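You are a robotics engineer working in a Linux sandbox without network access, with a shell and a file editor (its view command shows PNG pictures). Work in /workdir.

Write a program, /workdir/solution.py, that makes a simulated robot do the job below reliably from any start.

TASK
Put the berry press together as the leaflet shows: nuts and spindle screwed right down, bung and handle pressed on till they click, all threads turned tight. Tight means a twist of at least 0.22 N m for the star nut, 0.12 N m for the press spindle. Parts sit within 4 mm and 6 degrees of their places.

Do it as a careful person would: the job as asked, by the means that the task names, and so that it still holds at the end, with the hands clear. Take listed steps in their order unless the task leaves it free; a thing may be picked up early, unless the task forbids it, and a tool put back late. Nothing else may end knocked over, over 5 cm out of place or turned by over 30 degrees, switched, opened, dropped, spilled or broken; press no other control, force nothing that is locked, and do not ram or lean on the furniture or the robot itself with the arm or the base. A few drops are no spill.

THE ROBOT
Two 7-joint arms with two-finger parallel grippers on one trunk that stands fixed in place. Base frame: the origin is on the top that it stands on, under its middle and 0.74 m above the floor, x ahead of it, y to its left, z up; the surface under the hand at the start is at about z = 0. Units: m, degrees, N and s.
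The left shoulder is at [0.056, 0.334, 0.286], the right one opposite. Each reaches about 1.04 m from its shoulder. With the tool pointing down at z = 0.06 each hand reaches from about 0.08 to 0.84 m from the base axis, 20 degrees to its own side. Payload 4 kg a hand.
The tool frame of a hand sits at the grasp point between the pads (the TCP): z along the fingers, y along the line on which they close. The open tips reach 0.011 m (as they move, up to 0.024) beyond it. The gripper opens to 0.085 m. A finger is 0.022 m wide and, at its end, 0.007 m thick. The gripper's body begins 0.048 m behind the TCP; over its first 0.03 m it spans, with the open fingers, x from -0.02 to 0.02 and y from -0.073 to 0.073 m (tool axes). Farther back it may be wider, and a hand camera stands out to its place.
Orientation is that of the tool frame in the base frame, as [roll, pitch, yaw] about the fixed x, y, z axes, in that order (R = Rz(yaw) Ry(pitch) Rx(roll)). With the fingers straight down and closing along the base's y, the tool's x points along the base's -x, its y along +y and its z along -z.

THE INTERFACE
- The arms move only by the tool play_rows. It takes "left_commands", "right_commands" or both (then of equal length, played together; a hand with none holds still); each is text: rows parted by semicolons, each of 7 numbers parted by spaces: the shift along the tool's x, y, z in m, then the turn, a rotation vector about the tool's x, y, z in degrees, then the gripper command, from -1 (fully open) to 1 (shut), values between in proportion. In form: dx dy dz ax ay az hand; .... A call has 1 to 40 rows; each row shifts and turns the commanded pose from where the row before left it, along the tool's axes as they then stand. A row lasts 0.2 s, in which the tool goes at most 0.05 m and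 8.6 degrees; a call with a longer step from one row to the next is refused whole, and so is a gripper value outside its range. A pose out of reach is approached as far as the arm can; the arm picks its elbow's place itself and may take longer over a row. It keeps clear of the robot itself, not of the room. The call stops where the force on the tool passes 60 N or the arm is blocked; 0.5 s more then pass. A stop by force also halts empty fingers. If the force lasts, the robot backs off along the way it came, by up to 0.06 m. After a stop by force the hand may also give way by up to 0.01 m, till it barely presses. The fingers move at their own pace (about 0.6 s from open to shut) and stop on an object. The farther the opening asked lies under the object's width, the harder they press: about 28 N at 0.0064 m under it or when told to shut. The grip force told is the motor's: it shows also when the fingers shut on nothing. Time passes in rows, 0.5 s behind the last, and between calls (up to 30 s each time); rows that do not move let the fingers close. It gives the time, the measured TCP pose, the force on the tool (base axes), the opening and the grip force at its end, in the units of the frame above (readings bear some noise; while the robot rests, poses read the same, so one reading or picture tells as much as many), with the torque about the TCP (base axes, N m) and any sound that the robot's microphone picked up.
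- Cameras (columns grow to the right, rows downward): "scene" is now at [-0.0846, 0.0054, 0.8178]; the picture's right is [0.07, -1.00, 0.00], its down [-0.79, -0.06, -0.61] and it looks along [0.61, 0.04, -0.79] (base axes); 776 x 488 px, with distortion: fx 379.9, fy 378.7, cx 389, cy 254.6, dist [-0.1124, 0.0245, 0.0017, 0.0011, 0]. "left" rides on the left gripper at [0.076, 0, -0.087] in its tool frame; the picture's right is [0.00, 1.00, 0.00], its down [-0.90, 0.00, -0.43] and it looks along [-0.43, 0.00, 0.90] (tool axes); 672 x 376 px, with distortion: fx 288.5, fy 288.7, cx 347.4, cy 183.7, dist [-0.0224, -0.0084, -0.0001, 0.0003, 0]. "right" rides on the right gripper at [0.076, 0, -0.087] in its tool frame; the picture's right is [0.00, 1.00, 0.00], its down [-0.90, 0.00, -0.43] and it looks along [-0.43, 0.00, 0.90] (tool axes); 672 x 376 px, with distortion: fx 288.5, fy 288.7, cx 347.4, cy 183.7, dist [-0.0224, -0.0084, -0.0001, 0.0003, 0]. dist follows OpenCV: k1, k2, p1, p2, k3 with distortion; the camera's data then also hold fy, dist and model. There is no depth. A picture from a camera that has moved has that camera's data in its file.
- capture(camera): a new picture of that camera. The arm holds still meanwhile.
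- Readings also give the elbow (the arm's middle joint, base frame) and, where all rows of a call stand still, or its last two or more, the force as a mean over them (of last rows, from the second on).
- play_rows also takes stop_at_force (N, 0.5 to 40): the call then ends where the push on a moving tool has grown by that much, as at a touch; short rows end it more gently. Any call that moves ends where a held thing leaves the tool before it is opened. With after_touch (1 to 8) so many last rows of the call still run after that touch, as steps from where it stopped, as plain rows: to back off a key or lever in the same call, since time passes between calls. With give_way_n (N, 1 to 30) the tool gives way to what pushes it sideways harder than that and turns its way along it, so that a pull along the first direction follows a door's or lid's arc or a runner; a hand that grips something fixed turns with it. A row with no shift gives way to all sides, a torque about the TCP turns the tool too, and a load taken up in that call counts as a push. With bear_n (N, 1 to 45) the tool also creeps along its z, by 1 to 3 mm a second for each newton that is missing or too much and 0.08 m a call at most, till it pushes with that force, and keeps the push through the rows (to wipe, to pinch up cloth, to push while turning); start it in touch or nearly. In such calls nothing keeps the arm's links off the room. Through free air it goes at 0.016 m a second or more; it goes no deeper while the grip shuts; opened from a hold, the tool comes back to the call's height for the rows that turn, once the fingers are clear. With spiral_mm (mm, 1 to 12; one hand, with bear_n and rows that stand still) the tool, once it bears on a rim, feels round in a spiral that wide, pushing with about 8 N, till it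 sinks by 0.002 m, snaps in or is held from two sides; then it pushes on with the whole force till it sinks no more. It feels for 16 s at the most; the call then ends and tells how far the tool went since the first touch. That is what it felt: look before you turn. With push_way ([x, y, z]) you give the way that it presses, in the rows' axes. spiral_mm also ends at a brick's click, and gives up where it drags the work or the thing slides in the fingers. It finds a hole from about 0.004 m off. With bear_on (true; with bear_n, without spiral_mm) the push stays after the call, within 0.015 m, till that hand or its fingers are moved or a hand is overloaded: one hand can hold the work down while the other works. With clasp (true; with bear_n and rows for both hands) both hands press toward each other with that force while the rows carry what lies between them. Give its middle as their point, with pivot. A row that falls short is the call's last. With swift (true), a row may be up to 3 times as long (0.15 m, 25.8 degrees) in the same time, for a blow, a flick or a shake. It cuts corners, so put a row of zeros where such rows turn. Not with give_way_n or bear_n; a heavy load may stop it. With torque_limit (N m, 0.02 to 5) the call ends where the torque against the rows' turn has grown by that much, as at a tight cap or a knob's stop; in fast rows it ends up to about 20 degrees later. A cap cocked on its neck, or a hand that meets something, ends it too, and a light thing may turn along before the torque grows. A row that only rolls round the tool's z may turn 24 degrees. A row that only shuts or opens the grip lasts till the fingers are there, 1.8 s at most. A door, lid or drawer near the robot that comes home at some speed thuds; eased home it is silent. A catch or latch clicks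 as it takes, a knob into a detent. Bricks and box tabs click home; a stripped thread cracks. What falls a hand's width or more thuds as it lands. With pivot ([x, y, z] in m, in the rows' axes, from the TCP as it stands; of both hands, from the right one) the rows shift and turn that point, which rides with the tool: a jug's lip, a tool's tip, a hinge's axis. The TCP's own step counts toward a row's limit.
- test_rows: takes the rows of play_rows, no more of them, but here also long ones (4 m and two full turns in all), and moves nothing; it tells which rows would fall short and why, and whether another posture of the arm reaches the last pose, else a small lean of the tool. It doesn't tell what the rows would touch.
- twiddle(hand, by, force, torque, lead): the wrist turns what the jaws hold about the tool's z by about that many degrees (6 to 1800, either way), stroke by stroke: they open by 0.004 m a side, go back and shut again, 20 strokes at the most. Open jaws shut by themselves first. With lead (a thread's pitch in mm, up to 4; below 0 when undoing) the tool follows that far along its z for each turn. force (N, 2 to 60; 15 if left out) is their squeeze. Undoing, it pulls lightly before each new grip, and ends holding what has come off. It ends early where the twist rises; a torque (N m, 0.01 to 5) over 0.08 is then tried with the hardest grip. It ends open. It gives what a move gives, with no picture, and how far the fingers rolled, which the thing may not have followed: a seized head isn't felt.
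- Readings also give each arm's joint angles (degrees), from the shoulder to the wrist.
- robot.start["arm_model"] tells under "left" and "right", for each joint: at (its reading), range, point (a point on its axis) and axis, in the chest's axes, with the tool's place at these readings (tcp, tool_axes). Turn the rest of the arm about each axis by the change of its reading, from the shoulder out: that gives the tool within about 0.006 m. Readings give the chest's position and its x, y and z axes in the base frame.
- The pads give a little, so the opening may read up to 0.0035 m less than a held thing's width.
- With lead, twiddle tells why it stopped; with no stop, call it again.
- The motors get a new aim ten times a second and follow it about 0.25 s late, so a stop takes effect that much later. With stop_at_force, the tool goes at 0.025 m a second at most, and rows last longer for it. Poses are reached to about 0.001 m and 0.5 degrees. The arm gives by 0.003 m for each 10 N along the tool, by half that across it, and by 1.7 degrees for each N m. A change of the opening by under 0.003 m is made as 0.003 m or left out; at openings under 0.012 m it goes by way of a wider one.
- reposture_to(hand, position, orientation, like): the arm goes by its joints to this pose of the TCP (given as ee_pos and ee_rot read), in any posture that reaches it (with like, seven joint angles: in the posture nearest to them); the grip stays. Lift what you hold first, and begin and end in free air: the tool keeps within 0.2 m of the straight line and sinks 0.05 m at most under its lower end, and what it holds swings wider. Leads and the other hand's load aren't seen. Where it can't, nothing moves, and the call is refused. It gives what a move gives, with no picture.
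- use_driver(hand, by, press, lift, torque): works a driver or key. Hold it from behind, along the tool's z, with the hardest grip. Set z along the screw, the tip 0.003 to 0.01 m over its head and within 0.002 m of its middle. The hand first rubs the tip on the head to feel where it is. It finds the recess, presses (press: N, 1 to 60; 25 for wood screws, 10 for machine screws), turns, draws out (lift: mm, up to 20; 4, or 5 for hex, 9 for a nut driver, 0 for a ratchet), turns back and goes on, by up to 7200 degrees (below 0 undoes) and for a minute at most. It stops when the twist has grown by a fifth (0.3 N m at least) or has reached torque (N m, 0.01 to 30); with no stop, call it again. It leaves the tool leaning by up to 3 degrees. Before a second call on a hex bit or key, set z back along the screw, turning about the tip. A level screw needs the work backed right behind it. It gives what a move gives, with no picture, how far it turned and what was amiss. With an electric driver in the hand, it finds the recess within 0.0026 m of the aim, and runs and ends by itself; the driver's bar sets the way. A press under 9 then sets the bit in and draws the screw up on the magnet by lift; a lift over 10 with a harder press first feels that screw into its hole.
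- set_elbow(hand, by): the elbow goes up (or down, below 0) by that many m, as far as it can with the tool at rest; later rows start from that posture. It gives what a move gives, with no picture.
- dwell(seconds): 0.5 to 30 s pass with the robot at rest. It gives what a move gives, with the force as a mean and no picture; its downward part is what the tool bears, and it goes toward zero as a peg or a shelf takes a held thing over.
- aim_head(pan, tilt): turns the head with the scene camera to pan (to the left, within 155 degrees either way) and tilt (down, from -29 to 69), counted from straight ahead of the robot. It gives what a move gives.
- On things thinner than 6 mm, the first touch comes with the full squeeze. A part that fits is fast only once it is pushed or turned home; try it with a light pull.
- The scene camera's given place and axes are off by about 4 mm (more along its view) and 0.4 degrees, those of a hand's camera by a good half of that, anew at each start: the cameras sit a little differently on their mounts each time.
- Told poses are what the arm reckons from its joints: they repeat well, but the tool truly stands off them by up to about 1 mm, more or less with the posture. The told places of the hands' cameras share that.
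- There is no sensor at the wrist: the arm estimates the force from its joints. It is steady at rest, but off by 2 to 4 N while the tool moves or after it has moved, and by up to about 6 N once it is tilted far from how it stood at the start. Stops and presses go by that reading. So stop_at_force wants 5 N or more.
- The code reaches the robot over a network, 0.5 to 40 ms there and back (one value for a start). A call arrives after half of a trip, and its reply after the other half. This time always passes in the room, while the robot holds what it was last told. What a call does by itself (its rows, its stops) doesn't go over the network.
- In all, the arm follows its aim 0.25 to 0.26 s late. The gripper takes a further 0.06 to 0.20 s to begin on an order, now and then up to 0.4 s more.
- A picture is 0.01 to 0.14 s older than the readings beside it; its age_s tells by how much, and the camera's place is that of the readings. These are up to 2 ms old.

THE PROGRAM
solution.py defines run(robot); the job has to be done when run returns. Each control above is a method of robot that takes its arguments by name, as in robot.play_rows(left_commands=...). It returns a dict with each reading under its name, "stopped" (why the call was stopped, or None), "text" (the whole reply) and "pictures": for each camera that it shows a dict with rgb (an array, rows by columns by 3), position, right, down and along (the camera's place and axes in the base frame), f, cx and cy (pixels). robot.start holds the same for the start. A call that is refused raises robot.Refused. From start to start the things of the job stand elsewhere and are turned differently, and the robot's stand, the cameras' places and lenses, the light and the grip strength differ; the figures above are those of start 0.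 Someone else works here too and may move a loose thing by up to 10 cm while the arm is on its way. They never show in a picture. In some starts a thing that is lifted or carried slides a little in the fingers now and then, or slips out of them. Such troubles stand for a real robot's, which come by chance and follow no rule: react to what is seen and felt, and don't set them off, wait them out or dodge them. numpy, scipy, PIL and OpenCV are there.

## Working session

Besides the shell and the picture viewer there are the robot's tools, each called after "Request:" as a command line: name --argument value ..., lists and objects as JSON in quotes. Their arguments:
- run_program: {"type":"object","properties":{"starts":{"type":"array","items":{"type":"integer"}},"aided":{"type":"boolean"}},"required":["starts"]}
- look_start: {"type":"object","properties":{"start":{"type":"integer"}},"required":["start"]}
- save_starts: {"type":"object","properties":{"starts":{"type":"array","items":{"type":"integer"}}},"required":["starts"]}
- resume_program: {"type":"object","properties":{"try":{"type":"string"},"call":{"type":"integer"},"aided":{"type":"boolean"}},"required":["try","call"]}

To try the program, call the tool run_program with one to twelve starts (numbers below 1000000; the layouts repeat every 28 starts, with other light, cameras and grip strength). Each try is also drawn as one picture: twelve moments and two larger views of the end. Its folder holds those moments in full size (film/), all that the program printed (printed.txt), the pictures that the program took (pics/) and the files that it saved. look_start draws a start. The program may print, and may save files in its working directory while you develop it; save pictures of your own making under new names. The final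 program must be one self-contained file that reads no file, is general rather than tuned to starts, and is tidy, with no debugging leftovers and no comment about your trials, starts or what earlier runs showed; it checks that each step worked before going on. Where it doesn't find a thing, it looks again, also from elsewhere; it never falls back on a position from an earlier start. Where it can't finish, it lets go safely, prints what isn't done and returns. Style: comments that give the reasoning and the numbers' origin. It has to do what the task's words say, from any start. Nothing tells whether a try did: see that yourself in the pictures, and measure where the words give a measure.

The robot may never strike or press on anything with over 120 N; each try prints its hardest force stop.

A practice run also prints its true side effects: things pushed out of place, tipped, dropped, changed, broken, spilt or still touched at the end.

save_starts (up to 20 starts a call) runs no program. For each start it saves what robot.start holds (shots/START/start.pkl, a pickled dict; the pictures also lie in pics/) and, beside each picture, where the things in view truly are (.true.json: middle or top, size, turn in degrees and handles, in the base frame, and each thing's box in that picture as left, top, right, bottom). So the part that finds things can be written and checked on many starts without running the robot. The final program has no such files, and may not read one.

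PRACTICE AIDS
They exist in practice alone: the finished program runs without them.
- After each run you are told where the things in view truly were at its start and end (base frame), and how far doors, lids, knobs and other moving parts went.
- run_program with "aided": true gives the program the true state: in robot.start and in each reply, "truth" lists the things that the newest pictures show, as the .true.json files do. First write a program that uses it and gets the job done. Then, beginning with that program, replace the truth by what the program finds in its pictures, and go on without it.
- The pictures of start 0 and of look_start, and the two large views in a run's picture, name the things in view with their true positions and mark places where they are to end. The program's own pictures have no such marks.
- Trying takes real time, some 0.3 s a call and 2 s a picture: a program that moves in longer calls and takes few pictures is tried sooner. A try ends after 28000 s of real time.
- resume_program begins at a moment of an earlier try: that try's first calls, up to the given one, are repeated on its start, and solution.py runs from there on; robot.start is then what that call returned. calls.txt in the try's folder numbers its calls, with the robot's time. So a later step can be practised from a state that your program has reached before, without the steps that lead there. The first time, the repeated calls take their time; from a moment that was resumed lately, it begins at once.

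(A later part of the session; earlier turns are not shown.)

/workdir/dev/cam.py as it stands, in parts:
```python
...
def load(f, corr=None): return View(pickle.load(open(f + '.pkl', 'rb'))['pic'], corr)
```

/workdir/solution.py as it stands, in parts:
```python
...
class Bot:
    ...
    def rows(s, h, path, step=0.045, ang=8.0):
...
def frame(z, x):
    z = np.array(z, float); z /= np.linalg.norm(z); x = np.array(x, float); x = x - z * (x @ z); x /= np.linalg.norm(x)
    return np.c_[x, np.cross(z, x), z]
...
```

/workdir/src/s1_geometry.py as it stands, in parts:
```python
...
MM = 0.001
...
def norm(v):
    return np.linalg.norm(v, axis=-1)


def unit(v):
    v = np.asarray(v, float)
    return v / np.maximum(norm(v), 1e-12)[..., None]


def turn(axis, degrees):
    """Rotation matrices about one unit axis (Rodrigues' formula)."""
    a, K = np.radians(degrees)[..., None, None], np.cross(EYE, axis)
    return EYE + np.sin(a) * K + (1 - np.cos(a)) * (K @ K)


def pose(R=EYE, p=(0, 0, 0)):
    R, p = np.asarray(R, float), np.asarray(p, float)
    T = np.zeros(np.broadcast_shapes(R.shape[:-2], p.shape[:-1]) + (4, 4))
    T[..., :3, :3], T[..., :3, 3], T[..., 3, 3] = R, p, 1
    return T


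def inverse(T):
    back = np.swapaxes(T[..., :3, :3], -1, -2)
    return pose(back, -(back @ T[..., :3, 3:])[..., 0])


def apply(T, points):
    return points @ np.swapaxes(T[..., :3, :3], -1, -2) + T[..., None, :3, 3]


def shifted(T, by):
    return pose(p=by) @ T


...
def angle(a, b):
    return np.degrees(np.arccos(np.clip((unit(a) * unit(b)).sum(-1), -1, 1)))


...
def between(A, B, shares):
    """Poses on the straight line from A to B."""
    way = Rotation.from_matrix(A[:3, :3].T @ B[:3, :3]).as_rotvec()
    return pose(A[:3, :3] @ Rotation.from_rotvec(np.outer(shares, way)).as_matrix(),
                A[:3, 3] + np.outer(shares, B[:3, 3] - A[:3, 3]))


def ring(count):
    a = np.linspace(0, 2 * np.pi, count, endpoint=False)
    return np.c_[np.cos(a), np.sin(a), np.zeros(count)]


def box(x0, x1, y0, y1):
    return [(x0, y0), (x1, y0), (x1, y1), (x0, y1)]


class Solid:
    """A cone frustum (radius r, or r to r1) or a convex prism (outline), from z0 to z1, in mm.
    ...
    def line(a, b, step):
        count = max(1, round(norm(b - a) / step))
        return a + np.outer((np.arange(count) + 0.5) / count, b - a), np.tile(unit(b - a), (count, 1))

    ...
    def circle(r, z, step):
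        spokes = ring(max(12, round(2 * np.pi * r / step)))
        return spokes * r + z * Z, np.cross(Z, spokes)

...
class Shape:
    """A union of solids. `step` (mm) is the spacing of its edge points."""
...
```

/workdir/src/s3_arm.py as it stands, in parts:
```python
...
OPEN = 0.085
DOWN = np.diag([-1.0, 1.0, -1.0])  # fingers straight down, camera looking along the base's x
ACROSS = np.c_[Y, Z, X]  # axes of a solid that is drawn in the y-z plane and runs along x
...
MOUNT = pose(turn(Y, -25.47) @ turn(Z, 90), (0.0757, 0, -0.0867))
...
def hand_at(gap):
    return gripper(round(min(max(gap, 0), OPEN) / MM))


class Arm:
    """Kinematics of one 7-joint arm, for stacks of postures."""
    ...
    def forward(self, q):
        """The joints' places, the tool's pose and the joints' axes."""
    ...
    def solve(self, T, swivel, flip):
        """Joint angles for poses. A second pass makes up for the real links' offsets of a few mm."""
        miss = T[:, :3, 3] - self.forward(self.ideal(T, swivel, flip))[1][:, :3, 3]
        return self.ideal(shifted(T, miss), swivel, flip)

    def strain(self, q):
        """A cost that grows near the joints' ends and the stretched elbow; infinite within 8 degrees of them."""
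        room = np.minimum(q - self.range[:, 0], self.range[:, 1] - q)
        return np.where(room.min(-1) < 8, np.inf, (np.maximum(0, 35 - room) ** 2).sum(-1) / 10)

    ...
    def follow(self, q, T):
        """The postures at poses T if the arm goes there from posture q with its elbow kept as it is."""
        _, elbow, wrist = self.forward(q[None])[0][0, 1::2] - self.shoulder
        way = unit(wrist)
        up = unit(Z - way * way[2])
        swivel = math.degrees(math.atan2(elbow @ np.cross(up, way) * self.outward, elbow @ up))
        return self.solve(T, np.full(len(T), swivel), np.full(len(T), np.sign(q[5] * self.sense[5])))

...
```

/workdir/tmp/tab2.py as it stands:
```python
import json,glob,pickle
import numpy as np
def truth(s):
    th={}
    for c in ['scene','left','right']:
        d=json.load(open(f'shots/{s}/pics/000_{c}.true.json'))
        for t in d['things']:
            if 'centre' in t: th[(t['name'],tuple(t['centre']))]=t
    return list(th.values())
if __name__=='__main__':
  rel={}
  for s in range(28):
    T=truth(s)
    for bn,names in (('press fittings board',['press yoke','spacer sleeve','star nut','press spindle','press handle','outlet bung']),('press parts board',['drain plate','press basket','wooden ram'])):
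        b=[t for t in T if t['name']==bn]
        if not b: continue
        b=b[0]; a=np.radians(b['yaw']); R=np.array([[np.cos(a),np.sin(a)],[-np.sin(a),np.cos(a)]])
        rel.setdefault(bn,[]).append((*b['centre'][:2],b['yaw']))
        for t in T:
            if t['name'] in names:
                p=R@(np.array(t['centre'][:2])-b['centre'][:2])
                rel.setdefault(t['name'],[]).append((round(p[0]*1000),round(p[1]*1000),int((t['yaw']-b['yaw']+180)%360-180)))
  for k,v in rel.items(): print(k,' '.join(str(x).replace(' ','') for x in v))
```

```bash
cd /workdir; cat > tmp/leaf.py <<'EOF'
import sys; sys.path.insert(0,'tmp')
from tab2 import truth
exec(open('src/s1_geometry.py').read()+open('src/s3_arm.py').read())
import pickle
from scipy.optimize import least_squares
np.set_printoptions(linewidth=200,suppress=True,precision=4)
M=[]
for s in range(28):
    st=pickle.load(open(f'shots/{s}/start.pkl','rb'))
    for h in ('left','right'):
        p=st['pictures'][h]; C=pose(np.array([p['right'],p['down'],p['along']]).T,p['position']); T=pose(Rotation.from_euler('xyz',st[h+'_ee_rot'],degrees=True).as_matrix(),st[h+'_ee_pos'])
        E=inverse(MOUNT)@inverse(T)@C; M.append(np.r_[E[:3,3]*1e3,np.degrees(Rotation.from_matrix(E[:3,:3]).as_rotvec())])
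print(np.mean(M,0),np.std(M,0))
def proj(s,P):
    p=pickle.load(open(f'shots/{s}/start.pkl','rb'))['pictures']['scene']; L=[t for t in truth(s) if 'leaflet' in t['name']][0]
    T=pose(turn(Z,L['yaw']),[*L['centre'][:2],0]); R=np.array([p['right'],p['down'],p['along']])
    c=(apply(T,P)-p['position'])@R.T
    return cv2.projectPoints(c,np.zeros(3),np.zeros(3),np.array([[p['f'],0,p['cx']],[0,p['fy'],p['cy']],[0,0,1]]),np.array(p['dist'],float))[0][:,0]
obs={'top':[(1,(122,213)),(1,(289,371)),(2,(1018-776,367)),(2,(1326-776,381)),(3,(243,874-488)),(3,(566,868-488)),(5,(924-776,717-488)),(5,(1097-776,863-488))],
'low':[(1,None),(1,(351,371)),(2,(1074-776,350)),(2,(1288-776,361)),(3,(291,845-488)),(3,(517,842-488)),(5,None),(5,(1156-776,842-488))],
'back':[(1,(157,303)),(1,(275,441)),(2,(1054-776,447)),(2,(1286-776,459)),(3,(280,950-488)),(3,(521,945-488)),(5,(962-776,799-488)),(5,(1099-776,913-488))]}
for k,o in obs.items():
    f=lambda x:np.concatenate([proj(s,np.array([[x[0]*(1-2*(i%2)),x[1],x[2]]]))[0]-uv for i,(s,uv) in enumerate(o) if uv])
    r=least_squares(f,[.2,0,.1]); print(k,r.x,np.abs(r.fun).max())
EOF
python3 tmp/leaf.py
```

```text
[-0.0277  0.0114  0.0456 -0.0162  0.0039  0.0076] [0.3842 0.4027 0.281  0.0596 0.0579 0.0571]
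top [0.2239 0.0458 0.24  ] 14.9271974040646
low [ 0.2153 -0.087   0.0249] 10.10590461018711
back [0.2089 0.0957 0.0088] 6.084151497839457
```

```bash
cd /workdir; cat >> tmp/leaf.py <<'EOF'
ims=[]
for s in (1,2,3,5):
    im=pickle.load(open(f'shots/{s}/start.pkl','rb'))['pictures']['scene']['rgb'][:,:,::-1].copy()
    L=[t for t in truth(s) if 'leaflet' in t['name']][0]; print(L['size'],L['yaw'],L['centre'])
    P=np.array([(x,y,z) for x in(-.21,.21) for y,z in((-.0965,0),(.0965,0),(.02,.265),(-.08,.02))])
    for q in proj(s,P): cv2.circle(im,tuple(q.round().astype(int)),2,(0,255,0),-1)
    ims.append(im[180:,60:640])
cv2.imwrite('tmp/a.png',np.vstack([np.hstack(ims[:2]),np.hstack(ims[2:])]))
import glob
for f in sorted(glob.glob('runs/012_start0/*.pkl'))[:9]:
    d=pickle.load(open(f,'rb'));p=d['pic'];C=pose(np.array([p['right'],p['down'],p['along']]).T,p['position']);E=inverse(MOUNT)@inverse(pose(d['R'],d['p']))@C
    print(f,np.r_[E[:3,3]*1e3,np.degrees(Rotation.from_matrix(E[:3,:3]).as_rotvec())].round(2))
EOF
python3 tmp/leaf.py | tail -13
```

```text
[0.42, 0.193, 0.265] 48.0 [0.378, 0.297, 0.133]
[0.42, 0.193, 0.265] 85.0 [0.2, -0.019, 0.133]
[0.42, 0.193, 0.265] 90.0 [0.172, -0.037, 0.133]
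[0.42, 0.193, 0.265] 53.0 [0.29, 0.231, 0.133]
runs/012_start0/basket_above.pkl [-0.2  -0.14 -0.14 -0.   -0.05  0.12]
runs/012_start0/basket_done.pkl [-0.45 -0.12 -0.43  0.07 -0.04  0.09]
runs/012_start0/basket_held.pkl [-0.19 -0.31 -0.33  0.1  -0.11  0.1 ]
runs/012_start0/plate_above.pkl [-0.44 -0.05 -0.45  0.03 -0.07  0.04]
runs/012_start0/plate_done.pkl [-0.16 -0.13 -0.5   0.09 -0.07  0.09]
runs/012_start0/plate_held.pkl [-0.19 -0.21 -0.21  0.05 -0.06  0.05]
runs/012_start0/ram_above.pkl [-0.43 -0.07 -0.29  0.05 -0.05  0.09]
runs/012_start0/ram_done.pkl [-0.33 -0.33  0.03  0.02 -0.09  0.07]
runs/012_start0/ram_held.pkl [-0.38 -0.27 -0.16  0.05 -0.07  0.09]
```

View /workdir/tmp/a.png

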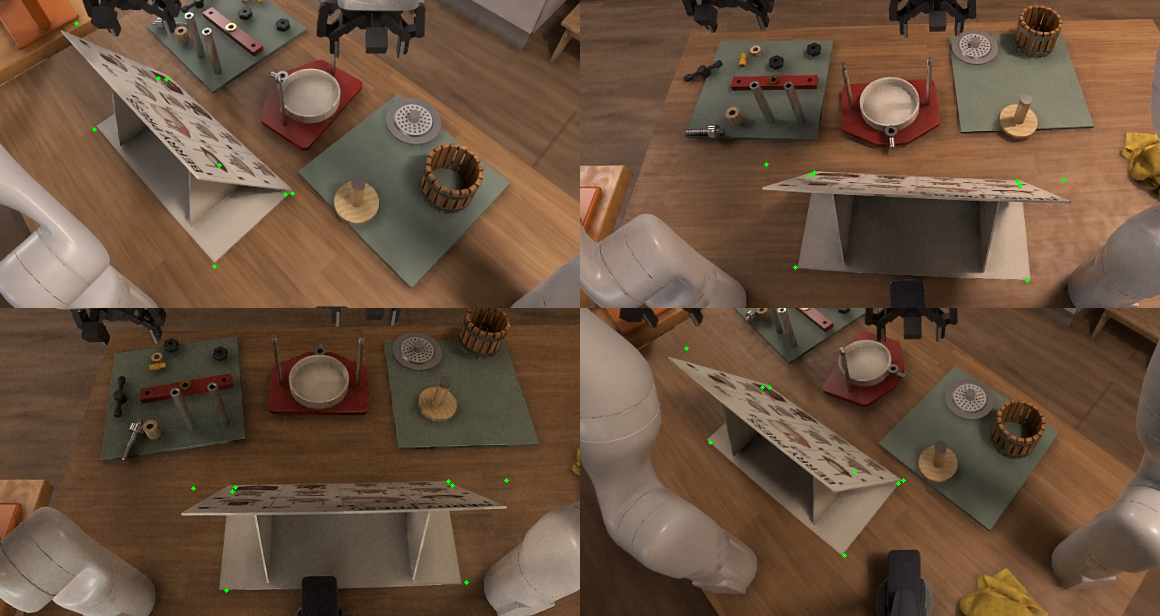

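```bash
cd /workdir; cat > src/s5_hand.py <<'EOF'


# ---------------------------------------------------------------------------------------------------
# The room as far as it is known, and a hand that moves in it.

class Trouble(Exception):
    """A step has failed, but may be tried again."""


class Lost(Trouble):
    """The part has left the fingers."""


class Thing:
    def __init__(self, name, kind):
        self.name, self.kind, self.shape = name, kind, kind.shape
        self.T = None  # its pose while it is known to lie somewhere
        self.views = []  # the pictures that show it there

    def distance(self, points, far):
        return self.shape.distance(apply(inverse(self.T), points), far)

    def middle(self):
        return apply(self.T, self.shape.middle)[0]


class Room:
    """The known things. Off the work area other furniture may stand, so the arms stay high there."""

    FAR = 0.03  # clearances are not told apart beyond this
    HIGH = 0.52  # taller than kitchen utensils on a neighbouring table

    def __init__(self):
        self.things, self.hands = [], []
        self.floor = 0.27  # until the things are found, everything up to the leaflet's height is taken
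        self.area = Solid(-1e3, 1e3, outline=box(0, 950, -550, 550))

    def placed(self):
        return [thing for thing in self.things if thing.T is not None]

    def mark_area(self):
        """The work area: round the things and the shoulders, with 0.17 m to spare for a hand."""
        points = [apply(thing.T, thing.shape.points[::10]) for thing in self.placed()]
        points = np.concatenate(points + [[hand.arm.shoulder for hand in self.hands]])
        points = cv2.convexHull(points[:, :2].astype(np.float32)) + 0.17 * ring(8)[:, :2]
        hull = cv2.convexHull(points.reshape(-1, 2).astype(np.float32))
        self.area = Solid(-1e3, 1e3, outline=cv2.approxPolyDP(hull, 0.01, True)[:, 0] / MM)

    def distance(self, points, far, but=()):
        result = np.minimum(points[..., 2] - self.floor, far)
        result = np.minimum(result, np.maximum(-self.area.distance(points), points[..., 2] - self.HIGH))
        for thing in self.placed():
            if thing not in but:
                result = np.minimum(result, thing.distance(points, far))
        return result


class Hand:
    def __init__(self, robot, room, side):
        self.robot, self.room, self.side, self.arm = robot, room, side, Arm(robot.start, side)
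        self.mount = MOUNT  # refined by calibrate()
        self.load = self.hold = None  # the part in the fingers, and its pose in the tool frame
        self.opening = OPEN  # as commanded
        self.read(robot.start)
        self.aim = self.T  # the commanded pose, from which rows count
        room.hands.append(self)

    @property
    def other(self):
        return next(hand for hand in self.room.hands if hand is not self)

    def read(self, reply):
        turned = Rotation.from_euler("xyz", reply[self.side + "_ee_rot"], degrees=True).as_matrix()
        self.T, self.q = pose(turned, reply[self.side + "_ee_pos"]), np.array(reply[self.side + "_joint angles"])
        self.gap = reply[self.side + "_finger_gap"]

    def call(self, control, **arguments):
        reply = getattr(self.robot, control)(**arguments)
        for hand in self.room.hands:
            hand.read(reply)
        return reply

    # Clearance

    def distance(self, points, far):
        """Distance of points from this hand, its arm and what it holds."""
        local = apply(inverse(self.T), points)
        found = [shape.distance(local, far) for shape in hand_at(self.gap)]
        if self.load:
            found.append(self.load.shape.distance(apply(inverse(self.hold), local), far))
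        spine = self.arm.spine(self.q[None])[0]
        squares = (points ** 2).sum(-1)[..., None] - 2 * points @ spine.T + (spine ** 2).sum(1)
        return np.min(found + [np.sqrt(squares.min(-1).clip(0)) - Arm.RADIUS], 0)

    def clearance(self, T, q, gap, carried=None, but=(), alone=False):
        """The room left at tool poses T with postures q. `carried` are points held in the tool frame.

        The gripper's body and the arm are known less well than the fingers and get 4 and 15 mm more.
        """
        fingers, body = hand_at(gap)
        near = fingers.points if carried is None else np.r_[fingers.points, carried]
        result = np.full(len(T), Room.FAR)
        for points, spare in ((apply(T, near), 0), (apply(T, body.points), 0.004),
                              (self.arm.spine(q), Arm.RADIUS + 0.015)):
            found = self.room.distance(points, Room.FAR + spare, but)
            if not alone:
                found = np.minimum(found, self.other.distance(points, Room.FAR + spare) - 0.01)
            result = np.minimum(result, found.min(1) - spare)
        return result

    def carried(self):
        return apply(self.hold, self.load.shape.points) if self.load else None

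    def ranked(self, T, extra=0.0, start=None):
        """Poses that the arm can take, the easiest first: (cost, index, posture)."""
        q, cost = self.arm.postures(T)
        way = np.abs(q - (self.q if start is None else start))
        cost = cost + 0.2 * way.max(-1) + 0.05 * way.sum(-1) + np.reshape(extra, (-1, 1))
        best = cost.argmin(1)
        cost = cost.min(1)
        return [(cost[i], i, q[i, best[i]]) for i in np.argsort(cost) if np.isfinite(cost[i])]

    # Moves

    def play(self, rows, **options):
        """Plays rows of shifts and turns with the present grip, and stops at the first call that is cut short."""
        grip = 1 - 2 * self.opening / OPEN
        for first in range(0, len(rows), 40):
            text = "; ".join(" ".join(f"{v:.5f}" for v in (*row, grip)) for row in rows[first:first + 40])
            reply = self.call("play_rows", **{self.side + "_commands": text}, **options)
            if reply["stopped"] or "bear_n" in options:
                self.aim = self.T
                break
        self.check_load()
        return reply

    def check_load(self):
        if self.load and self.gap < 0.002:  # the thinnest thing held, the plate's rim, is 6 mm
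            part, self.load = self.load, None
            raise Lost(f"the {part.name} has left the fingers")

    def glide(self, goal, step=0.03, **options):
        """Goes to a pose in a straight line."""
        change = inverse(self.aim) @ goal
        degrees = math.degrees(Rotation.from_matrix(change[:3, :3]).magnitude())
        count = max(1, math.ceil(norm(change[:3, 3]) / step), math.ceil(degrees / 6))
        path = between(self.aim, goal, np.linspace(0, 1, count + 1))
        steps = inverse(path[:-1]) @ path[1:]
        self.aim = goal
        return self.play(np.c_[steps[:, :3, 3], Rotation.from_matrix(steps[:, :3, :3]).as_rotvec(degrees=True)],
                         **options)

    def set_gap(self, gap):
        self.opening = min(gap, OPEN)
        self.play(np.zeros((1, 6)))

    def leg(self, a, b):
        """The least clearance between two postures, less what is wanted there; None if the arm won't go that way."""
        count = max(4, math.ceil(np.abs(b - a).max() / 4))
        q = a + np.linspace(0, 1, count + 1)[:, None] * (b - a)
        T = self.arm.forward(q)[1]
        p = T[:, :3, 3]
        # reposture_to keeps within 0.2 m of the straight line and 0.05 m under its lower end.
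        if norm(p - np.linspace(p[0], p[-1], len(p))).max() > 0.18 or p[:, 2].min() < p[[0, -1], 2].min() - 0.04:
            return None
        room = self.clearance(T, q, self.gap, self.carried())
        wanted = np.minimum(room[0] + 0.1 * norm(p - p[0]), room[-1] + 0.1 * norm(p - p[-1])) - 0.003
        return (room - np.minimum(wanted, 0.02)).min()

    def route(self, goal, q):
        """Stops (pose, posture) that lead to the goal: straight there, or raised at either end, or by way of home."""
        def raised(T, posture):
            inward = unit((self.arm.shoulder - T[:3, 3]) * (1, 1, 0))
            poses = shifted(T, [Z * up + inward * back for up, back in ((0.07, 0), (0.17, 0), (0.12, 0.1), (0.25, 0.15))])
            postures = self.arm.follow(posture, poses)
            usable = np.isfinite(self.arm.strain(postures)) & (
                self.clearance(poses, postures, self.gap, self.carried()) > 0.01)
            return [[]] + [[stop] for stop, ok in zip(zip(poses, postures), usable) if ok]

        def length(stops):
            return np.abs(np.diff([self.q] + [s[1] for s in stops], axis=0)).max(1).sum() + 15 * len(stops)

        halfway = self.home((self.q[6] + q[6]) / 2)
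        routes = [a + b + c + [(goal, q)] for a in raised(self.T, self.q) for b in ([], [halfway]) for c in raised(goal, q)]
        leg = functools.lru_cache(None)(lambda a, b: self.leg(np.array(a), np.array(b)))
        for stops in sorted(routes, key=length):
            postures = [tuple(self.q)] + [tuple(s[1]) for s in stops]
            if all((leg(a, b) or -1) > 0 for a, b in zip(postures, postures[1:])):
                return stops
        return None

    def travel(self, goal, q):
        """Goes to a pose by the joints, round whatever is in the way."""
        stops = self.route(goal, q)
        if stops is None:
            raise Trouble(f"the {self.side} arm finds no free way")
        for T, posture in stops:
            angles = Rotation.from_matrix(T[:3, :3]).as_euler("xyz", degrees=True)
            try:
                reply = self.call("reposture_to", hand=self.side, position=T[:3, 3].tolist(),
                                  orientation=angles.tolist(), like=posture.tolist())
            except self.robot.Refused as refusal:
                raise Trouble(f"the {self.side} arm refuses to move: {refusal}") from None
            self.aim = self.T if reply["stopped"] else T
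            self.check_load()
            if reply["stopped"]:
                raise Trouble(f"the {self.side} arm was stopped: {reply['stopped']}")

    def home(self, wrist):
        """A high pose on the arm's own side, out of the other's way, with the last joint at `wrist`."""
        T = pose(DOWN, self.arm.shoulder * (0, 1.15, 0) + (0.36, 0, 0.42))
        q = self.arm.solve(T[None], np.array([10]), np.array([1]))
        q[0, 6] = wrist
        return self.arm.forward(q)[1][0], q[0]

    def park(self):
        T, q = self.home(np.clip(self.q[6], -100, 100))
        if norm(T[:3, 3] - self.T[:3, 3]) > 0.02:
            self.travel(T, q)

    # Pictures

    def picture(self):
        self.call("dwell", seconds=0.5)  # the arm still creeps for a moment after a move
        self.check_load()
        return View(self.robot.capture(camera=self.side)["pictures"][self.side], self)

    def look(self, target, distance, earlier=()):
        """A picture of a point from about that far, from a side that the earlier pictures lack."""
        heading, slant, scale = np.array(list(itertools.product(range(0, 360, 20), (15, 30, 45), (1, 1.3, 1.7)))).T
        # The point is put 8 degrees over the picture's middle, clear of the fingers.
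        sight = np.einsum("nij,j->ni", turn(Z, heading) @ turn(Y, -slant), -Z)
        R = turn(Z, heading) @ turn(Y, 25.5 + 8 - slant) @ DOWN
        T = pose(R, target - sight * (distance * scale)[:, None] - R @ MOUNT[:3, 3])
        cost = 150 * (scale - 1) + np.abs(slant - 25)
        for view in earlier:
            cost = cost + 4 * np.maximum(0, 40 - angle(sight, target - view.T[:3, 3]))
        for _, i, q in self.ranked(T, cost):
            if self.clearance(T[i][None], q[None], self.gap)[0] > 0.02 and self.route(T[i], q):
                self.travel(T[i], q)
                return self.picture()
        raise Trouble(f"the {self.side} camera can't be brought over {np.round(target, 2)}")
EOF
cat > dev/e20.py <<'EOF'

import pickle
class View:
    def __init__(s, pic, hand):
        s.pic = pic; s.tool = hand.T; s.gap = hand.gap; s.side = hand.side; s.T = hand.T @ hand.mount
class K:
    def __init__(s, shape): s.shape = shape
LEAF = K(Shape([Solid(-210, 210, outline=[(-96, 0), (96, 0), (62, 265), (52, 265)], axes=ACROSS)], 8))
BOARD = K(Shape([Solid(0, 9, outline=box(-150, 150, -145, 145))], 8))
def run(robot):
    room = Room(); H = {s: Hand(robot, room, s) for s in ('left', 'right')}
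    tr = {t['name']: t for t in robot.start['truth']}; log = []; truths = [robot.start['truth']]
    def add(n, k):
        t = Thing(n, k); t.T = pose(turn(Z, tr[n]['yaw']), [*tr[n]['centre'][:2], 0]); room.things.append(t); return t
    add('berry press leaflet', LEAF); pb = add('press parts board', BOARD)
    if 'press fittings board' not in tr: tr['press fittings board'] = dict(yaw=45, centre=[.75, .28])
    fb = add('press fittings board', BOARD); base = np.r_[tr['berry press base']['centre'][:2], .02]
    room.floor = .18; room.mark_area()
    cap = robot.capture
    class R2:
        def __getattr__(s, n): return getattr(robot, n)
        def capture(s, camera):
            r = cap(camera=camera); truths.append(r.get('truth')); return r
    for h in H.values(): h.robot = R2()
    def keep(tag, v): log.append(dict(tag=tag, pic=v.pic, tool=v.tool, gap=v.gap, side=v.side, truth=truths[-1]))
    H['right'].park()
    for side, b in (('left', fb), ('right', pb)):
        h = H[side]
        for tag, c, d in (('board', b.T[:3, 3], .38), ('base', base, .3)):
            V = []
            for k in range(3):
                V.append(h.look(c, d, V)); keep(tag, V[-1]); print(side, tag, h.q, V[-1].T[:3, 3].round(2))
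        h.park()
    pickle.dump(dict(log=log, scene=robot.start['pictures']['scene'], truth=truths[0], end=cap(camera='scene')), open('log.pkl', 'wb'))
EOF
cat src/s1_geometry.py src/s3_arm.py src/s5_hand.py dev/e20.py > solution.py
```

```text
(no output)
```

Request:
run_program --starts '[1,2]' --aided true

```text
start 1: the program crashed; ended at 0 s after 0 calls; force stops 0; side effects: none; picture: runs/019_start1/film.png
truly, at the start (base frame, m): berry press base middle [0.529, 0.066, 0.089], turned 144.0 degrees; drain plate middle [0.464, -0.169, 0.024], turned 179.0 degrees; press basket middle [0.309, -0.217, 0.052], turned -47.0 degrees; wooden ram middle [0.278, -0.044, 0.055], turned 159.0 degrees; press yoke middle [0.728, 0.254, 0.02], turned 47.0 degrees; spacer sleeve middle [0.601, 0.269, 0.075], turned 45.0 degrees; spacer sleeve middle [0.651, 0.318, 0.075], turned 45.0 degrees; star nut middle [0.742, 0.127, 0.02], turned 45.0 degrees; star nut middle [0.785, 0.228, 0.02], turned -9.0 degrees; press spindle middle [0.75, 0.415, 0.021], turned -88.0 degrees; press handle middle [0.833, 0.359, 0.021], turned 135.0 degrees; outlet bung middle [0.85, 0.199, 0.018], turned 20.0 degrees; berry press leaflet middle [0.378, 0.297, 0.133], turned 48.0 degrees; press parts board middle [0.333, -0.138, 0.005], turned 43.0 degrees; press fittings board middle [0.75, 0.276, 0.02], turned 45.0 degrees
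truly, at the end (base frame, m): berry press base middle [0.529, 0.066, 0.089], turned 144.0 degrees; drain plate middle [0.464, -0.169, 0.024], turned 179.0 degrees; press basket middle [0.309, -0.217, 0.052], turned -47.0 degrees; wooden ram middle [0.278, -0.044, 0.055], turned 159.0 degrees; press yoke middle [0.728, 0.254, 0.02], turned 47.0 degrees; spacer sleeve middle [0.601, 0.269, 0.075], turned 45.0 degrees; spacer sleeve middle [0.651, 0.318, 0.075], turned 45.0 degrees; star nut middle [0.742, 0.127, 0.02], turned 45.0 degrees; star nut middle [0.785, 0.228, 0.02], turned -9.0 degrees; press spindle middle [0.75, 0.415, 0.021], turned -88.0 degrees; press handle middle [0.833, 0.359, 0.021], turned 135.0 degrees; outlet bung middle [0.85, 0.199, 0.018], turned 20.0 degrees; berry press leaflet middle [0.378, 0.297, 0.133], turned 48.0 degrees; press parts board middle [0.333, -0.138, 0.005], turned 43.0 degrees; press fittings board middle [0.75, 0.276, 0.02], turned 45.0 degrees
Traceback (most recent call last):
  File "solution.py", line 573, in run
    H['right'].park()
    ~~~~~~~~~~~~~~~^^
  File "solution.py", line 524, in park
    self.travel(T, q)
    ~~~~~~~~~~~^^^^^^
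  File "solution.py", line 501, in travel
    raise Trouble(f"the {self.side} arm finds no free way")
<run_path>.Trouble: the right arm finds no free way

start 2: the program crashed; ended at 0 s after 0 calls; force stops 0; side effects: none; picture: runs/019_start2/film.png
truly, at the start (base frame, m): berry press base middle [0.443, 0.025, 0.089], turned -88.0 degrees; drain plate middle [0.638, -0.188, 0.024], turned 117.0 degrees; press basket middle [0.65, -0.343, 0.052], turned -177.0 degrees; wooden ram middle [0.412, -0.255, 0.055], turned -50.0 degrees; press yoke middle [0.54, 0.298, 0.02], turned 89.0 degrees; spacer sleeve middle [0.436, 0.223, 0.075], turned 87.0 degrees; spacer sleeve middle [0.44, 0.293, 0.075], turned 87.0 degrees; star nut middle [0.636, 0.213, 0.02], turned 87.0 degrees; star nut middle [0.599, 0.302, 0.02], turned -150.0 degrees; press spindle middle [0.407, 0.434, 0.021], turned 24.0 degrees; press handle middle [0.58, 0.482, 0.02], turned 103.0 degrees; outlet bung middle [0.615, 0.39, 0.018], turned -98.0 degrees; press fittings board middle [0.542, 0.328, 0.02], turned 87.0 degrees; berry press leaflet middle [0.2, -0.019, 0.133], turned 85.0 degrees; press parts board middle [0.541, -0.276, 0.005], turned 90.0 degrees
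truly, at the end (base frame, m): berry press base middle [0.443, 0.025, 0.089], turned -88.0 degrees; drain plate middle [0.638, -0.188, 0.024], turned 117.0 degrees; press basket middle [0.65, -0.343, 0.052], turned -177.0 degrees; wooden ram middle [0.412, -0.255, 0.055], turned -50.0 degrees; press yoke middle [0.54, 0.298, 0.02], turned 89.0 degrees; spacer sleeve middle [0.436, 0.223, 0.075], turned 87.0 degrees; spacer sleeve middle [0.44, 0.293, 0.075], turned 87.0 degrees; star nut middle [0.636, 0.213, 0.02], turned 87.0 degrees; star nut middle [0.599, 0.302, 0.02], turned -150.0 degrees; press spindle middle [0.407, 0.434, 0.021], turned 24.0 degrees; press handle middle [0.58, 0.482, 0.02], turned 103.0 degrees; outlet bung middle [0.615, 0.39, 0.018], turned -98.0 degrees; press fittings board middle [0.542, 0.328, 0.02], turned 87.0 degrees; berry press leaflet middle [0.2, -0.019, 0.133], turned 85.0 degrees; press parts board middle [0.541, -0.276, 0.005], turned 90.0 degrees
Traceback (most recent call last):
  File "solution.py", line 573, in run
    H['right'].park()
    ~~~~~~~~~~~~~~~^^
  File "solution.py", line 524, in park
    self.travel(T, q)
    ~~~~~~~~~~~^^^^^^
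  File "solution.py", line 501, in travel
    raise Trouble(f"the {self.side} arm finds no free way")
<run_path>.Trouble: the right arm finds no free way
```

```bash
cd /workdir; cat > tmp/mock.py <<'EOF'
import sys,pickle,copy; sys.path.insert(0,'tmp')
from tab2 import truth
import numpy as np
from scipy.spatial.transform import Rotation
class Mock:
    class Refused(Exception): pass
    def __init__(s,n):
        s.start=pickle.load(open(f'shots/{n}/start.pkl','rb')); s.start['truth']=truth(n); s.st={k:v for k,v in s.start.items() if k not in('pictures','truth')}; s.st['stopped']=None; s.t=0
    def reposture_to(s,hand,position,orientation,like):
        s.t+=np.abs(np.array(like)-s.st[hand+'_joint angles']).max()/18+1
        s.st.update({hand+'_ee_pos':position,hand+'_ee_rot':orientation,hand+'_joint angles':like}); return s.st
    def dwell(s,seconds): return s.st
    def capture(s,camera): return {'pictures':{camera:None}}
EOF
cat > tmp/t2.py <<'EOF'
exec(open('solution.py').read().replace("pickle.dump(","("))
import sys,time; sys.path.insert(0,'tmp')
from mock import Mock
np.set_printoptions(linewidth=200,suppress=True,precision=3)
old=Hand.leg
def leg(s,a,b):
    r=old(s,a,b); 
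    if len(sys.argv)>2: print(a.round(),b.round(),r)
    return r
Hand.leg=leg
t=time.time(); m=Mock(int(sys.argv[1])); run(m); print(time.time()-t,m.t)
EOF
python3 tmp/t2.py 1 v 2>&1 | tail -12; rm -f log.pkl
```

```text
[ 34.  16. -10.  84.   3.  81. 136.] [ -1.   4. -45.  77.   3. 100. 136.] -3.469446951953614e-18
[ 34.  16. -10.  84.   3.  81. 136.] [-70.   5. -66.  71.   5. 107. 102.] -3.469446951953614e-18
[ 34.  16. -10.  84.   3.  81. 136.] [ 32.  15. -13.  72.   3.  93. 135.] -3.469446951953614e-18
[ 34.  16. -10.  84.   3.  81. 136.] [-92.   6. -88.  86.   6.  94. 118.] -3.469446951953614e-18
Traceback (most recent call last):
  File "/workdir/tmp/t2.py", line 11, in <module>
    t=time.time(); m=Mock(int(sys.argv[1])); run(m); print(time.time()-t,m.t)
                                             ~~~^^^
  File "<string>", line 573, in run
  File "<string>", line 524, in park
  File "<string>", line 501, in travel
Trouble: the right arm finds no free way
```

```bash
cd /workdir; sed -i 's/self.other.distance(points, Room.FAR + spare) - 0.01)/self.other.distance(points, Room.FAR + spare + 0.01) - 0.01)/; s/(0, 1.15, 0) + (0.36, 0, 0.42))/(0, 1.15, 0) + (0.44, 0, 0.40))/' src/s5_hand.py; cat src/s1_geometry.py src/s3_arm.py src/s5_hand.py dev/e20.py > solution.py; python3 tmp/t2.py 1 2>&1 | tail -14; for s in 2 4 9 13 21; do python3 tmp/t2.py $s 2>&1 | tail -1; done; rm -f log.pkl
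```

```text
Traceback (most recent call last):
  File "/workdir/tmp/t2.py", line 11, in <module>
    t=time.time(); m=Mock(int(sys.argv[1])); run(m); print(time.time()-t,m.t)
                                             ~~~^^^
  File "<string>", line 579, in run
  File "<string>", line 547, in look
Trouble: the left camera can't be brought over [0.75 0.28 0.  ]
1.9155189990997314 76.65334416120567
1.725038766860962 82.90082500098892
1.8027360439300537 92.47651144149029
1.8905785083770752 78.3101249974665
2.0158884525299072 73.99502705574683
```

```bash
cd /workdir; python3 tmp/t2.py 1 v 2>&1 | sed -n '2,12p'; python3 - <<'EOF'
import pickle
for s in range(28):
    st=pickle.load(open(f'shots/{s}/start.pkl','rb')); print(s,st['left_ee_pos'],st['left_elbow'],st['right_ee_pos'],st['right_elbow'],st['head pan, tilt'])
EOF
```

```text
[127. -44.  80.  96.  43.  93. 131.] [  9.  48.  -6.  46.   2.  88. 127.] None
[127. -44.  80.  96.  43.  93. 131.] [  9.  49.  -9.  32.   4. 101. 126.] None
[127. -44.  80.  96.  43.  93. 131.] [  5.  31. -12.  57.   3.  95. 125.] None
[127. -44.  80.  96.  43.  93. 131.] [-34.  12. -34.  78.   7.  92. 129.] -0.02674578735400752
[127. -44.  80.  96.  43.  93. 131.] [  6.  44.  -7.  54.   3.  85. 149.] None
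[127. -44.  80.  96.  43.  93. 131.] [  5.  44.  -9.  42.   4.  98. 149.] None
[127. -44.  80.  96.  43.  93. 131.] [  1.  27. -12.  62.   4.  94. 148.] None
[127. -44.  80.  96.  43.  93. 131.] [-34.  12. -34.  78.   7.  92. 140.] -0.02674584111210059
[127. -44.  80.  96.  43.  93. 131.] [ 2. 53. -6. 34. -0. 75. 16.] None
[127. -44.  80.  96.  43.  93. 131.] [ -2.  35. -12.  48.   3.  80.  13.] None
[127. -44.  80.  96.  43.  93. 131.] [  0.  34. -10.  23.   2. 105.  13.] None
0 [0.4527, 0.3, 0.3498] [0.1999, 0.4879, 0.6499] [0.3693, -0.0725, 0.3423] [0.1451, -0.2889, 0.6959] [4.1, 52.3]
1 [0.4445, 0.3136, 0.3042] [0.2399, 0.5529, 0.5941] [0.3729, -0.0507, 0.3326] [0.155, -0.272, 0.692] [0.6, 50.0]
2 [0.4628, 0.2852, 0.29] [0.215, 0.4741, 0.65] [0.4563, -0.0576, 0.266] [0.2381, -0.2671, 0.6621] [-2.0, 51.6]
3 [0.4398, 0.32, 0.2535] [0.206, 0.52, 0.632] [0.4521, -0.0866, 0.2722] [0.2319, -0.295, 0.668] [-1.5, 53.5]
4 [0.4596, 0.2904, 0.3033] [0.2321, 0.5071, 0.6271] [0.3732, -0.0449, 0.3447] [0.1561, -0.2689, 0.6909] [-2.4, 59.0]
5 [0.4532, 0.4391, 0.2812] [0.2059, 0.2631, 0.6751] [0.376, -0.0161, 0.3121] [0.1632, -0.2398, 0.684] [-1.2, 54.3]
6 [0.3811, 0.2579, 0.3092] [0.2051, 0.5181, 0.6331] [0.3658, -0.0851, 0.355] [0.1392, -0.2999, 0.6981] [-6.6, 57.8]
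7 [0.5523, 0.4729, 0.2638] [0.2901, 0.3129, 0.6382] [0.3766, -0.0013, 0.2905] [0.169, -0.226, 0.679] [4.5, 55.2]
8 [0.5059, 0.5021, 0.3201] [0.247, 0.3261, 0.6631] [0.376, -0.0093, 0.2554] [0.1758, -0.2251, 0.676] [14.2, 54.1]
9 [0.4736, 0.3267, 0.343] [0.1899, 0.462, 0.6641] [0.3751, -0.0348, 0.272] [0.17, -0.2499, 0.684] [5.1, 55.8]
10 [0.4291, 0.3333, 0.3103] [0.196, 0.5441, 0.6219] [0.4566, -0.0573, 0.2611] [0.2391, -0.267, 0.6611] [9.6, 58.9]
11 [0.4702, 0.2717, 0.2523] [0.196, 0.37, 0.6819] [0.4461, -0.1137, 0.3196] [0.2131, -0.3198, 0.6779] [-8.3, 44.2]
12 [0.4651, 0.4211, 0.3153] [0.178, 0.309, 0.689] [0.4523, -0.083, 0.3256] [0.2139, -0.2838, 0.675] [-0.3, 53.2]
13 [0.4087, 0.2108, 0.2904] [0.2219, 0.4582, 0.6532] [0.4088, -0.212, 0.3518] [0.1721, -0.4179, 0.6821] [-4.1, 52.9]
14 [0.4022, 0.3659, 0.3522] [0.1662, 0.5689, 0.6151] [0.4995, -0.3354, 0.2445] [0.2161, -0.4131, 0.6679] [-2.0, 53.0]
15 [0.5099, 0.4597, 0.2931] [0.2641, 0.268, 0.6491] [0.4522, -0.0839, 0.2599] [0.231, -0.285, 0.6679] [12.3, 53.3]
16 [0.5239, 0.3053, 0.2815] [0.251, 0.4549, 0.64] [0.4359, -0.1459, 0.3001] [0.199, -0.34, 0.683] [-9.1, 53.2]
17 [0.4305, 0.4557, 0.2878] [0.1951, 0.2642, 0.6791] [0.3759, -0.0127, 0.2668] [0.1729, -0.2311, 0.6791] [7.8, 55.4]
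18 [0.478, 0.4442, 0.2646] [0.227, 0.281, 0.669] [0.4545, -0.0722, 0.2672] [0.2359, -0.2808, 0.6649] [-2.5, 56.1]
19 [0.3935, 0.375, 0.3271] [0.143, 0.5649, 0.625] [0.4527, -0.0806, 0.2894] [0.228, -0.2898, 0.669] [7.1, 55.6]
20 [0.4782, 0.2581, 0.3449] [0.2121, 0.4261, 0.666] [0.5353, -0.0901, 0.2858] [0.297, -0.2929, 0.6309] [0.9, 40.5]
21 [0.4201, 0.345, 0.2797] [0.1571, 0.5032, 0.6569] [0.3752, -0.008, 0.3099] [0.1649, -0.2338, 0.6819] [4.7, 54.5]
22 [0.5341, 0.4863, 0.2836] [0.2711, 0.324, 0.6499] [0.3747, -0.0347, 0.329] [0.159, -0.259, 0.689] [-3.1, 55.2]
23 [0.3956, 0.2345, 0.3265] [0.212, 0.4899, 0.644] [0.4423, -0.1258, 0.2633] [0.2261, -0.3309, 0.6729] [6.4, 53.3]
24 [0.3895, 0.3799, 0.3363] [0.1461, 0.5768, 0.616] [0.4994, -0.3352, 0.2445] [0.221, -0.2361, 0.663] [1.4, 54.8]
25 [0.4037, 0.2212, 0.3371] [0.2099, 0.4691, 0.6541] [0.4434, -0.121, 0.3048] [0.2119, -0.3239, 0.6778] [-2.6, 54.4]
26 [0.3913, 0.3778, 0.3376] [0.136, 0.561, 0.6301] [0.3762, -0.0169, 0.2956] [0.1681, -0.2422, 0.683] [5.7, 56.9]
27 [0.4389, 0.3209, 0.3157] [0.2052, 0.531, 0.6261] [0.3744, -0.0376, 0.352] [0.1492, -0.2551, 0.69] [19.8, 54.8]
```

```bash
cd /workdir; cat > tmp/t3.py <<'EOF'
exec(open('src/s1_geometry.py').read()+open('src/s3_arm.py').read())
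import pickle
np.set_printoptions(linewidth=200,suppress=True,precision=2)
for s in range(28):
    st=pickle.load(open(f'shots/{s}/start.pkl','rb'))
    for h in('left','right'):
        q=np.array(st[h+'_joint angles'])
        if q[1]<0 or abs(q[0])>80 or q[5]<0: print(s,h,q)
st=pickle.load(open(f'shots/1/start.pkl','rb')); a=Arm(st,'left'); q0=np.array(st['left_joint angles'])
q=np.linspace(q0,[-34,12,-34,78,7,92,129],9); P,T,_=a.forward(q)
print(np.c_[P[:,3],P[:,5],T[:,:3,3]])
EOF
python3 tmp/t3.py
```

```text
1 left [126.8 -43.7  79.6  96.1  42.9  92.6 131.3]
6 left [125.1 -35.2  75.5 104.   34.   86.7 125. ]
10 left [119.9 -37.9  81.7  97.7  37.4  88.9 138.9]
14 left [111.8 -39.2  71.1  95.1  37.2  97.7 140.2]
19 left [107.2 -37.2  73.7 100.2  35.6  91.5 143.6]
24 left [107.  -39.1  70.6  99.2  36.7  94.7 141.9]
26 left [105.8 -36.   73.2  98.8  34.3  92.4 145.4]
[[ 0.24  0.55  0.59  0.44  0.31  0.61  0.44  0.31  0.3 ]
 [ 0.14  0.56  0.63  0.38  0.37  0.69  0.43  0.36  0.39]
 [ 0.06  0.53  0.65  0.31  0.37  0.75  0.4   0.38  0.45]
 [ 0.    0.48  0.68  0.26  0.34  0.78  0.38  0.37  0.49]
 [-0.01  0.42  0.69  0.26  0.3   0.79  0.37  0.36  0.5 ]
 [ 0.    0.36  0.7   0.29  0.27  0.78  0.38  0.34  0.49]
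 [ 0.05  0.34  0.71  0.35  0.27  0.76  0.4   0.34  0.46]
 [ 0.09  0.34  0.71  0.4   0.31  0.73  0.42  0.36  0.43]
 [ 0.13  0.38  0.7   0.44  0.38  0.71  0.44  0.38  0.4 ]]
```

```bash
cd /workdir; python3 - <<'EOF'
s=open('src/s5_hand.py').read()
s=s.replace("points = np.concatenate(points + [[hand.arm.shoulder for hand in self.hands]])","points = np.concatenate(points + [hand.arm.shoulder + 0.1 * ring(8) for hand in self.hands])")
open('src/s5_hand.py','w').write(s)
EOF
cat src/s1_geometry.py src/s3_arm.py src/s5_hand.py dev/e20.py > solution.py; for s in $(seq 0 27); do echo -n "$s "; python3 tmp/t2.py $s 2>&1 | tail -1; done | cut -c1-60 | paste - - ; rm -f log.pkl
```

```text
0 2.0642783641815186 79.61818590951316	1 3.148444414138794 92.43990885544122
2 2.060354709625244 76.65334416120567	3 1.9458632469177246 75.02477933103728
4 1.8013734817504883 82.90082500098892	5 1.8189802169799805 86.41311543221587
6 1.8387343883514404 87.32545097439332	7 1.8864283561706543 84.96014904539035
8 1.868278980255127 87.1893018309008	9 1.8903379440307617 90.82303276260751
10 1.9501001834869385 99.03415070201714	11 2.0450074672698975 75.40459076073702
12 1.8771343231201172 85.21845100955417	13 1.979923963546753 78.3101249974665
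14 Trouble: the right arm finds no free way	15 2.0411484241485596 85.2352707650629
16 2.0235185623168945 76.38567549633015	17 1.9071218967437744 84.48777261339305
18 1.8414626121520996 84.2008894875783	19 1.9261901378631592 93.71669330342121
20 1.9977872371673584 77.00617651334983	21 2.0512967109680176 73.99502705574683
22 1.7401466369628906 82.93756729128931	23 1.8605592250823975 76.50413711613528
24 1.8514540195465088 100.50820493398591	25 1.8446316719055176 74.7010238478532
26 1.797314167022705 90.62533278727702	27 1.9637045860290527 95.27909627571287
```

```bash
cd /workdir; python3 - <<'EOF'
s=open('src/s5_hand.py').read()
s=s.replace("""points = np.concatenate(points + [hand.arm.shoulder + 0.1 * ring(8) for hand in self.hands])""","""points += [np.r_[hand.arm.shoulder + 0.1 * ring(8), [hand.home(0)[0][:3, 3]]] for hand in self.hands]
        points = np.concatenate(points)""")
s=s.replace("(0, 1.15, 0) + (0.44, 0, 0.40))","(0, 1.1, 0) + (0.42, 0, 0.40))")
open('src/s5_hand.py','w').write(s)
EOF
cat src/s1_geometry.py src/s3_arm.py src/s5_hand.py dev/e20.py > solution.py; for s in 14 24 1 6; do echo -n "$s "; python3 tmp/t2.py $s 2>&1 | tail -1; done | cut -c1-60 | paste - - ; rm -f log.pkl
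```

```text
14 2.1757171154022217 94.03668340905534	24 2.0604429244995117 94.4615191971352
1 3.301860809326172 89.58243325037895	6 1.9379119873046875 88.33124059348444
```

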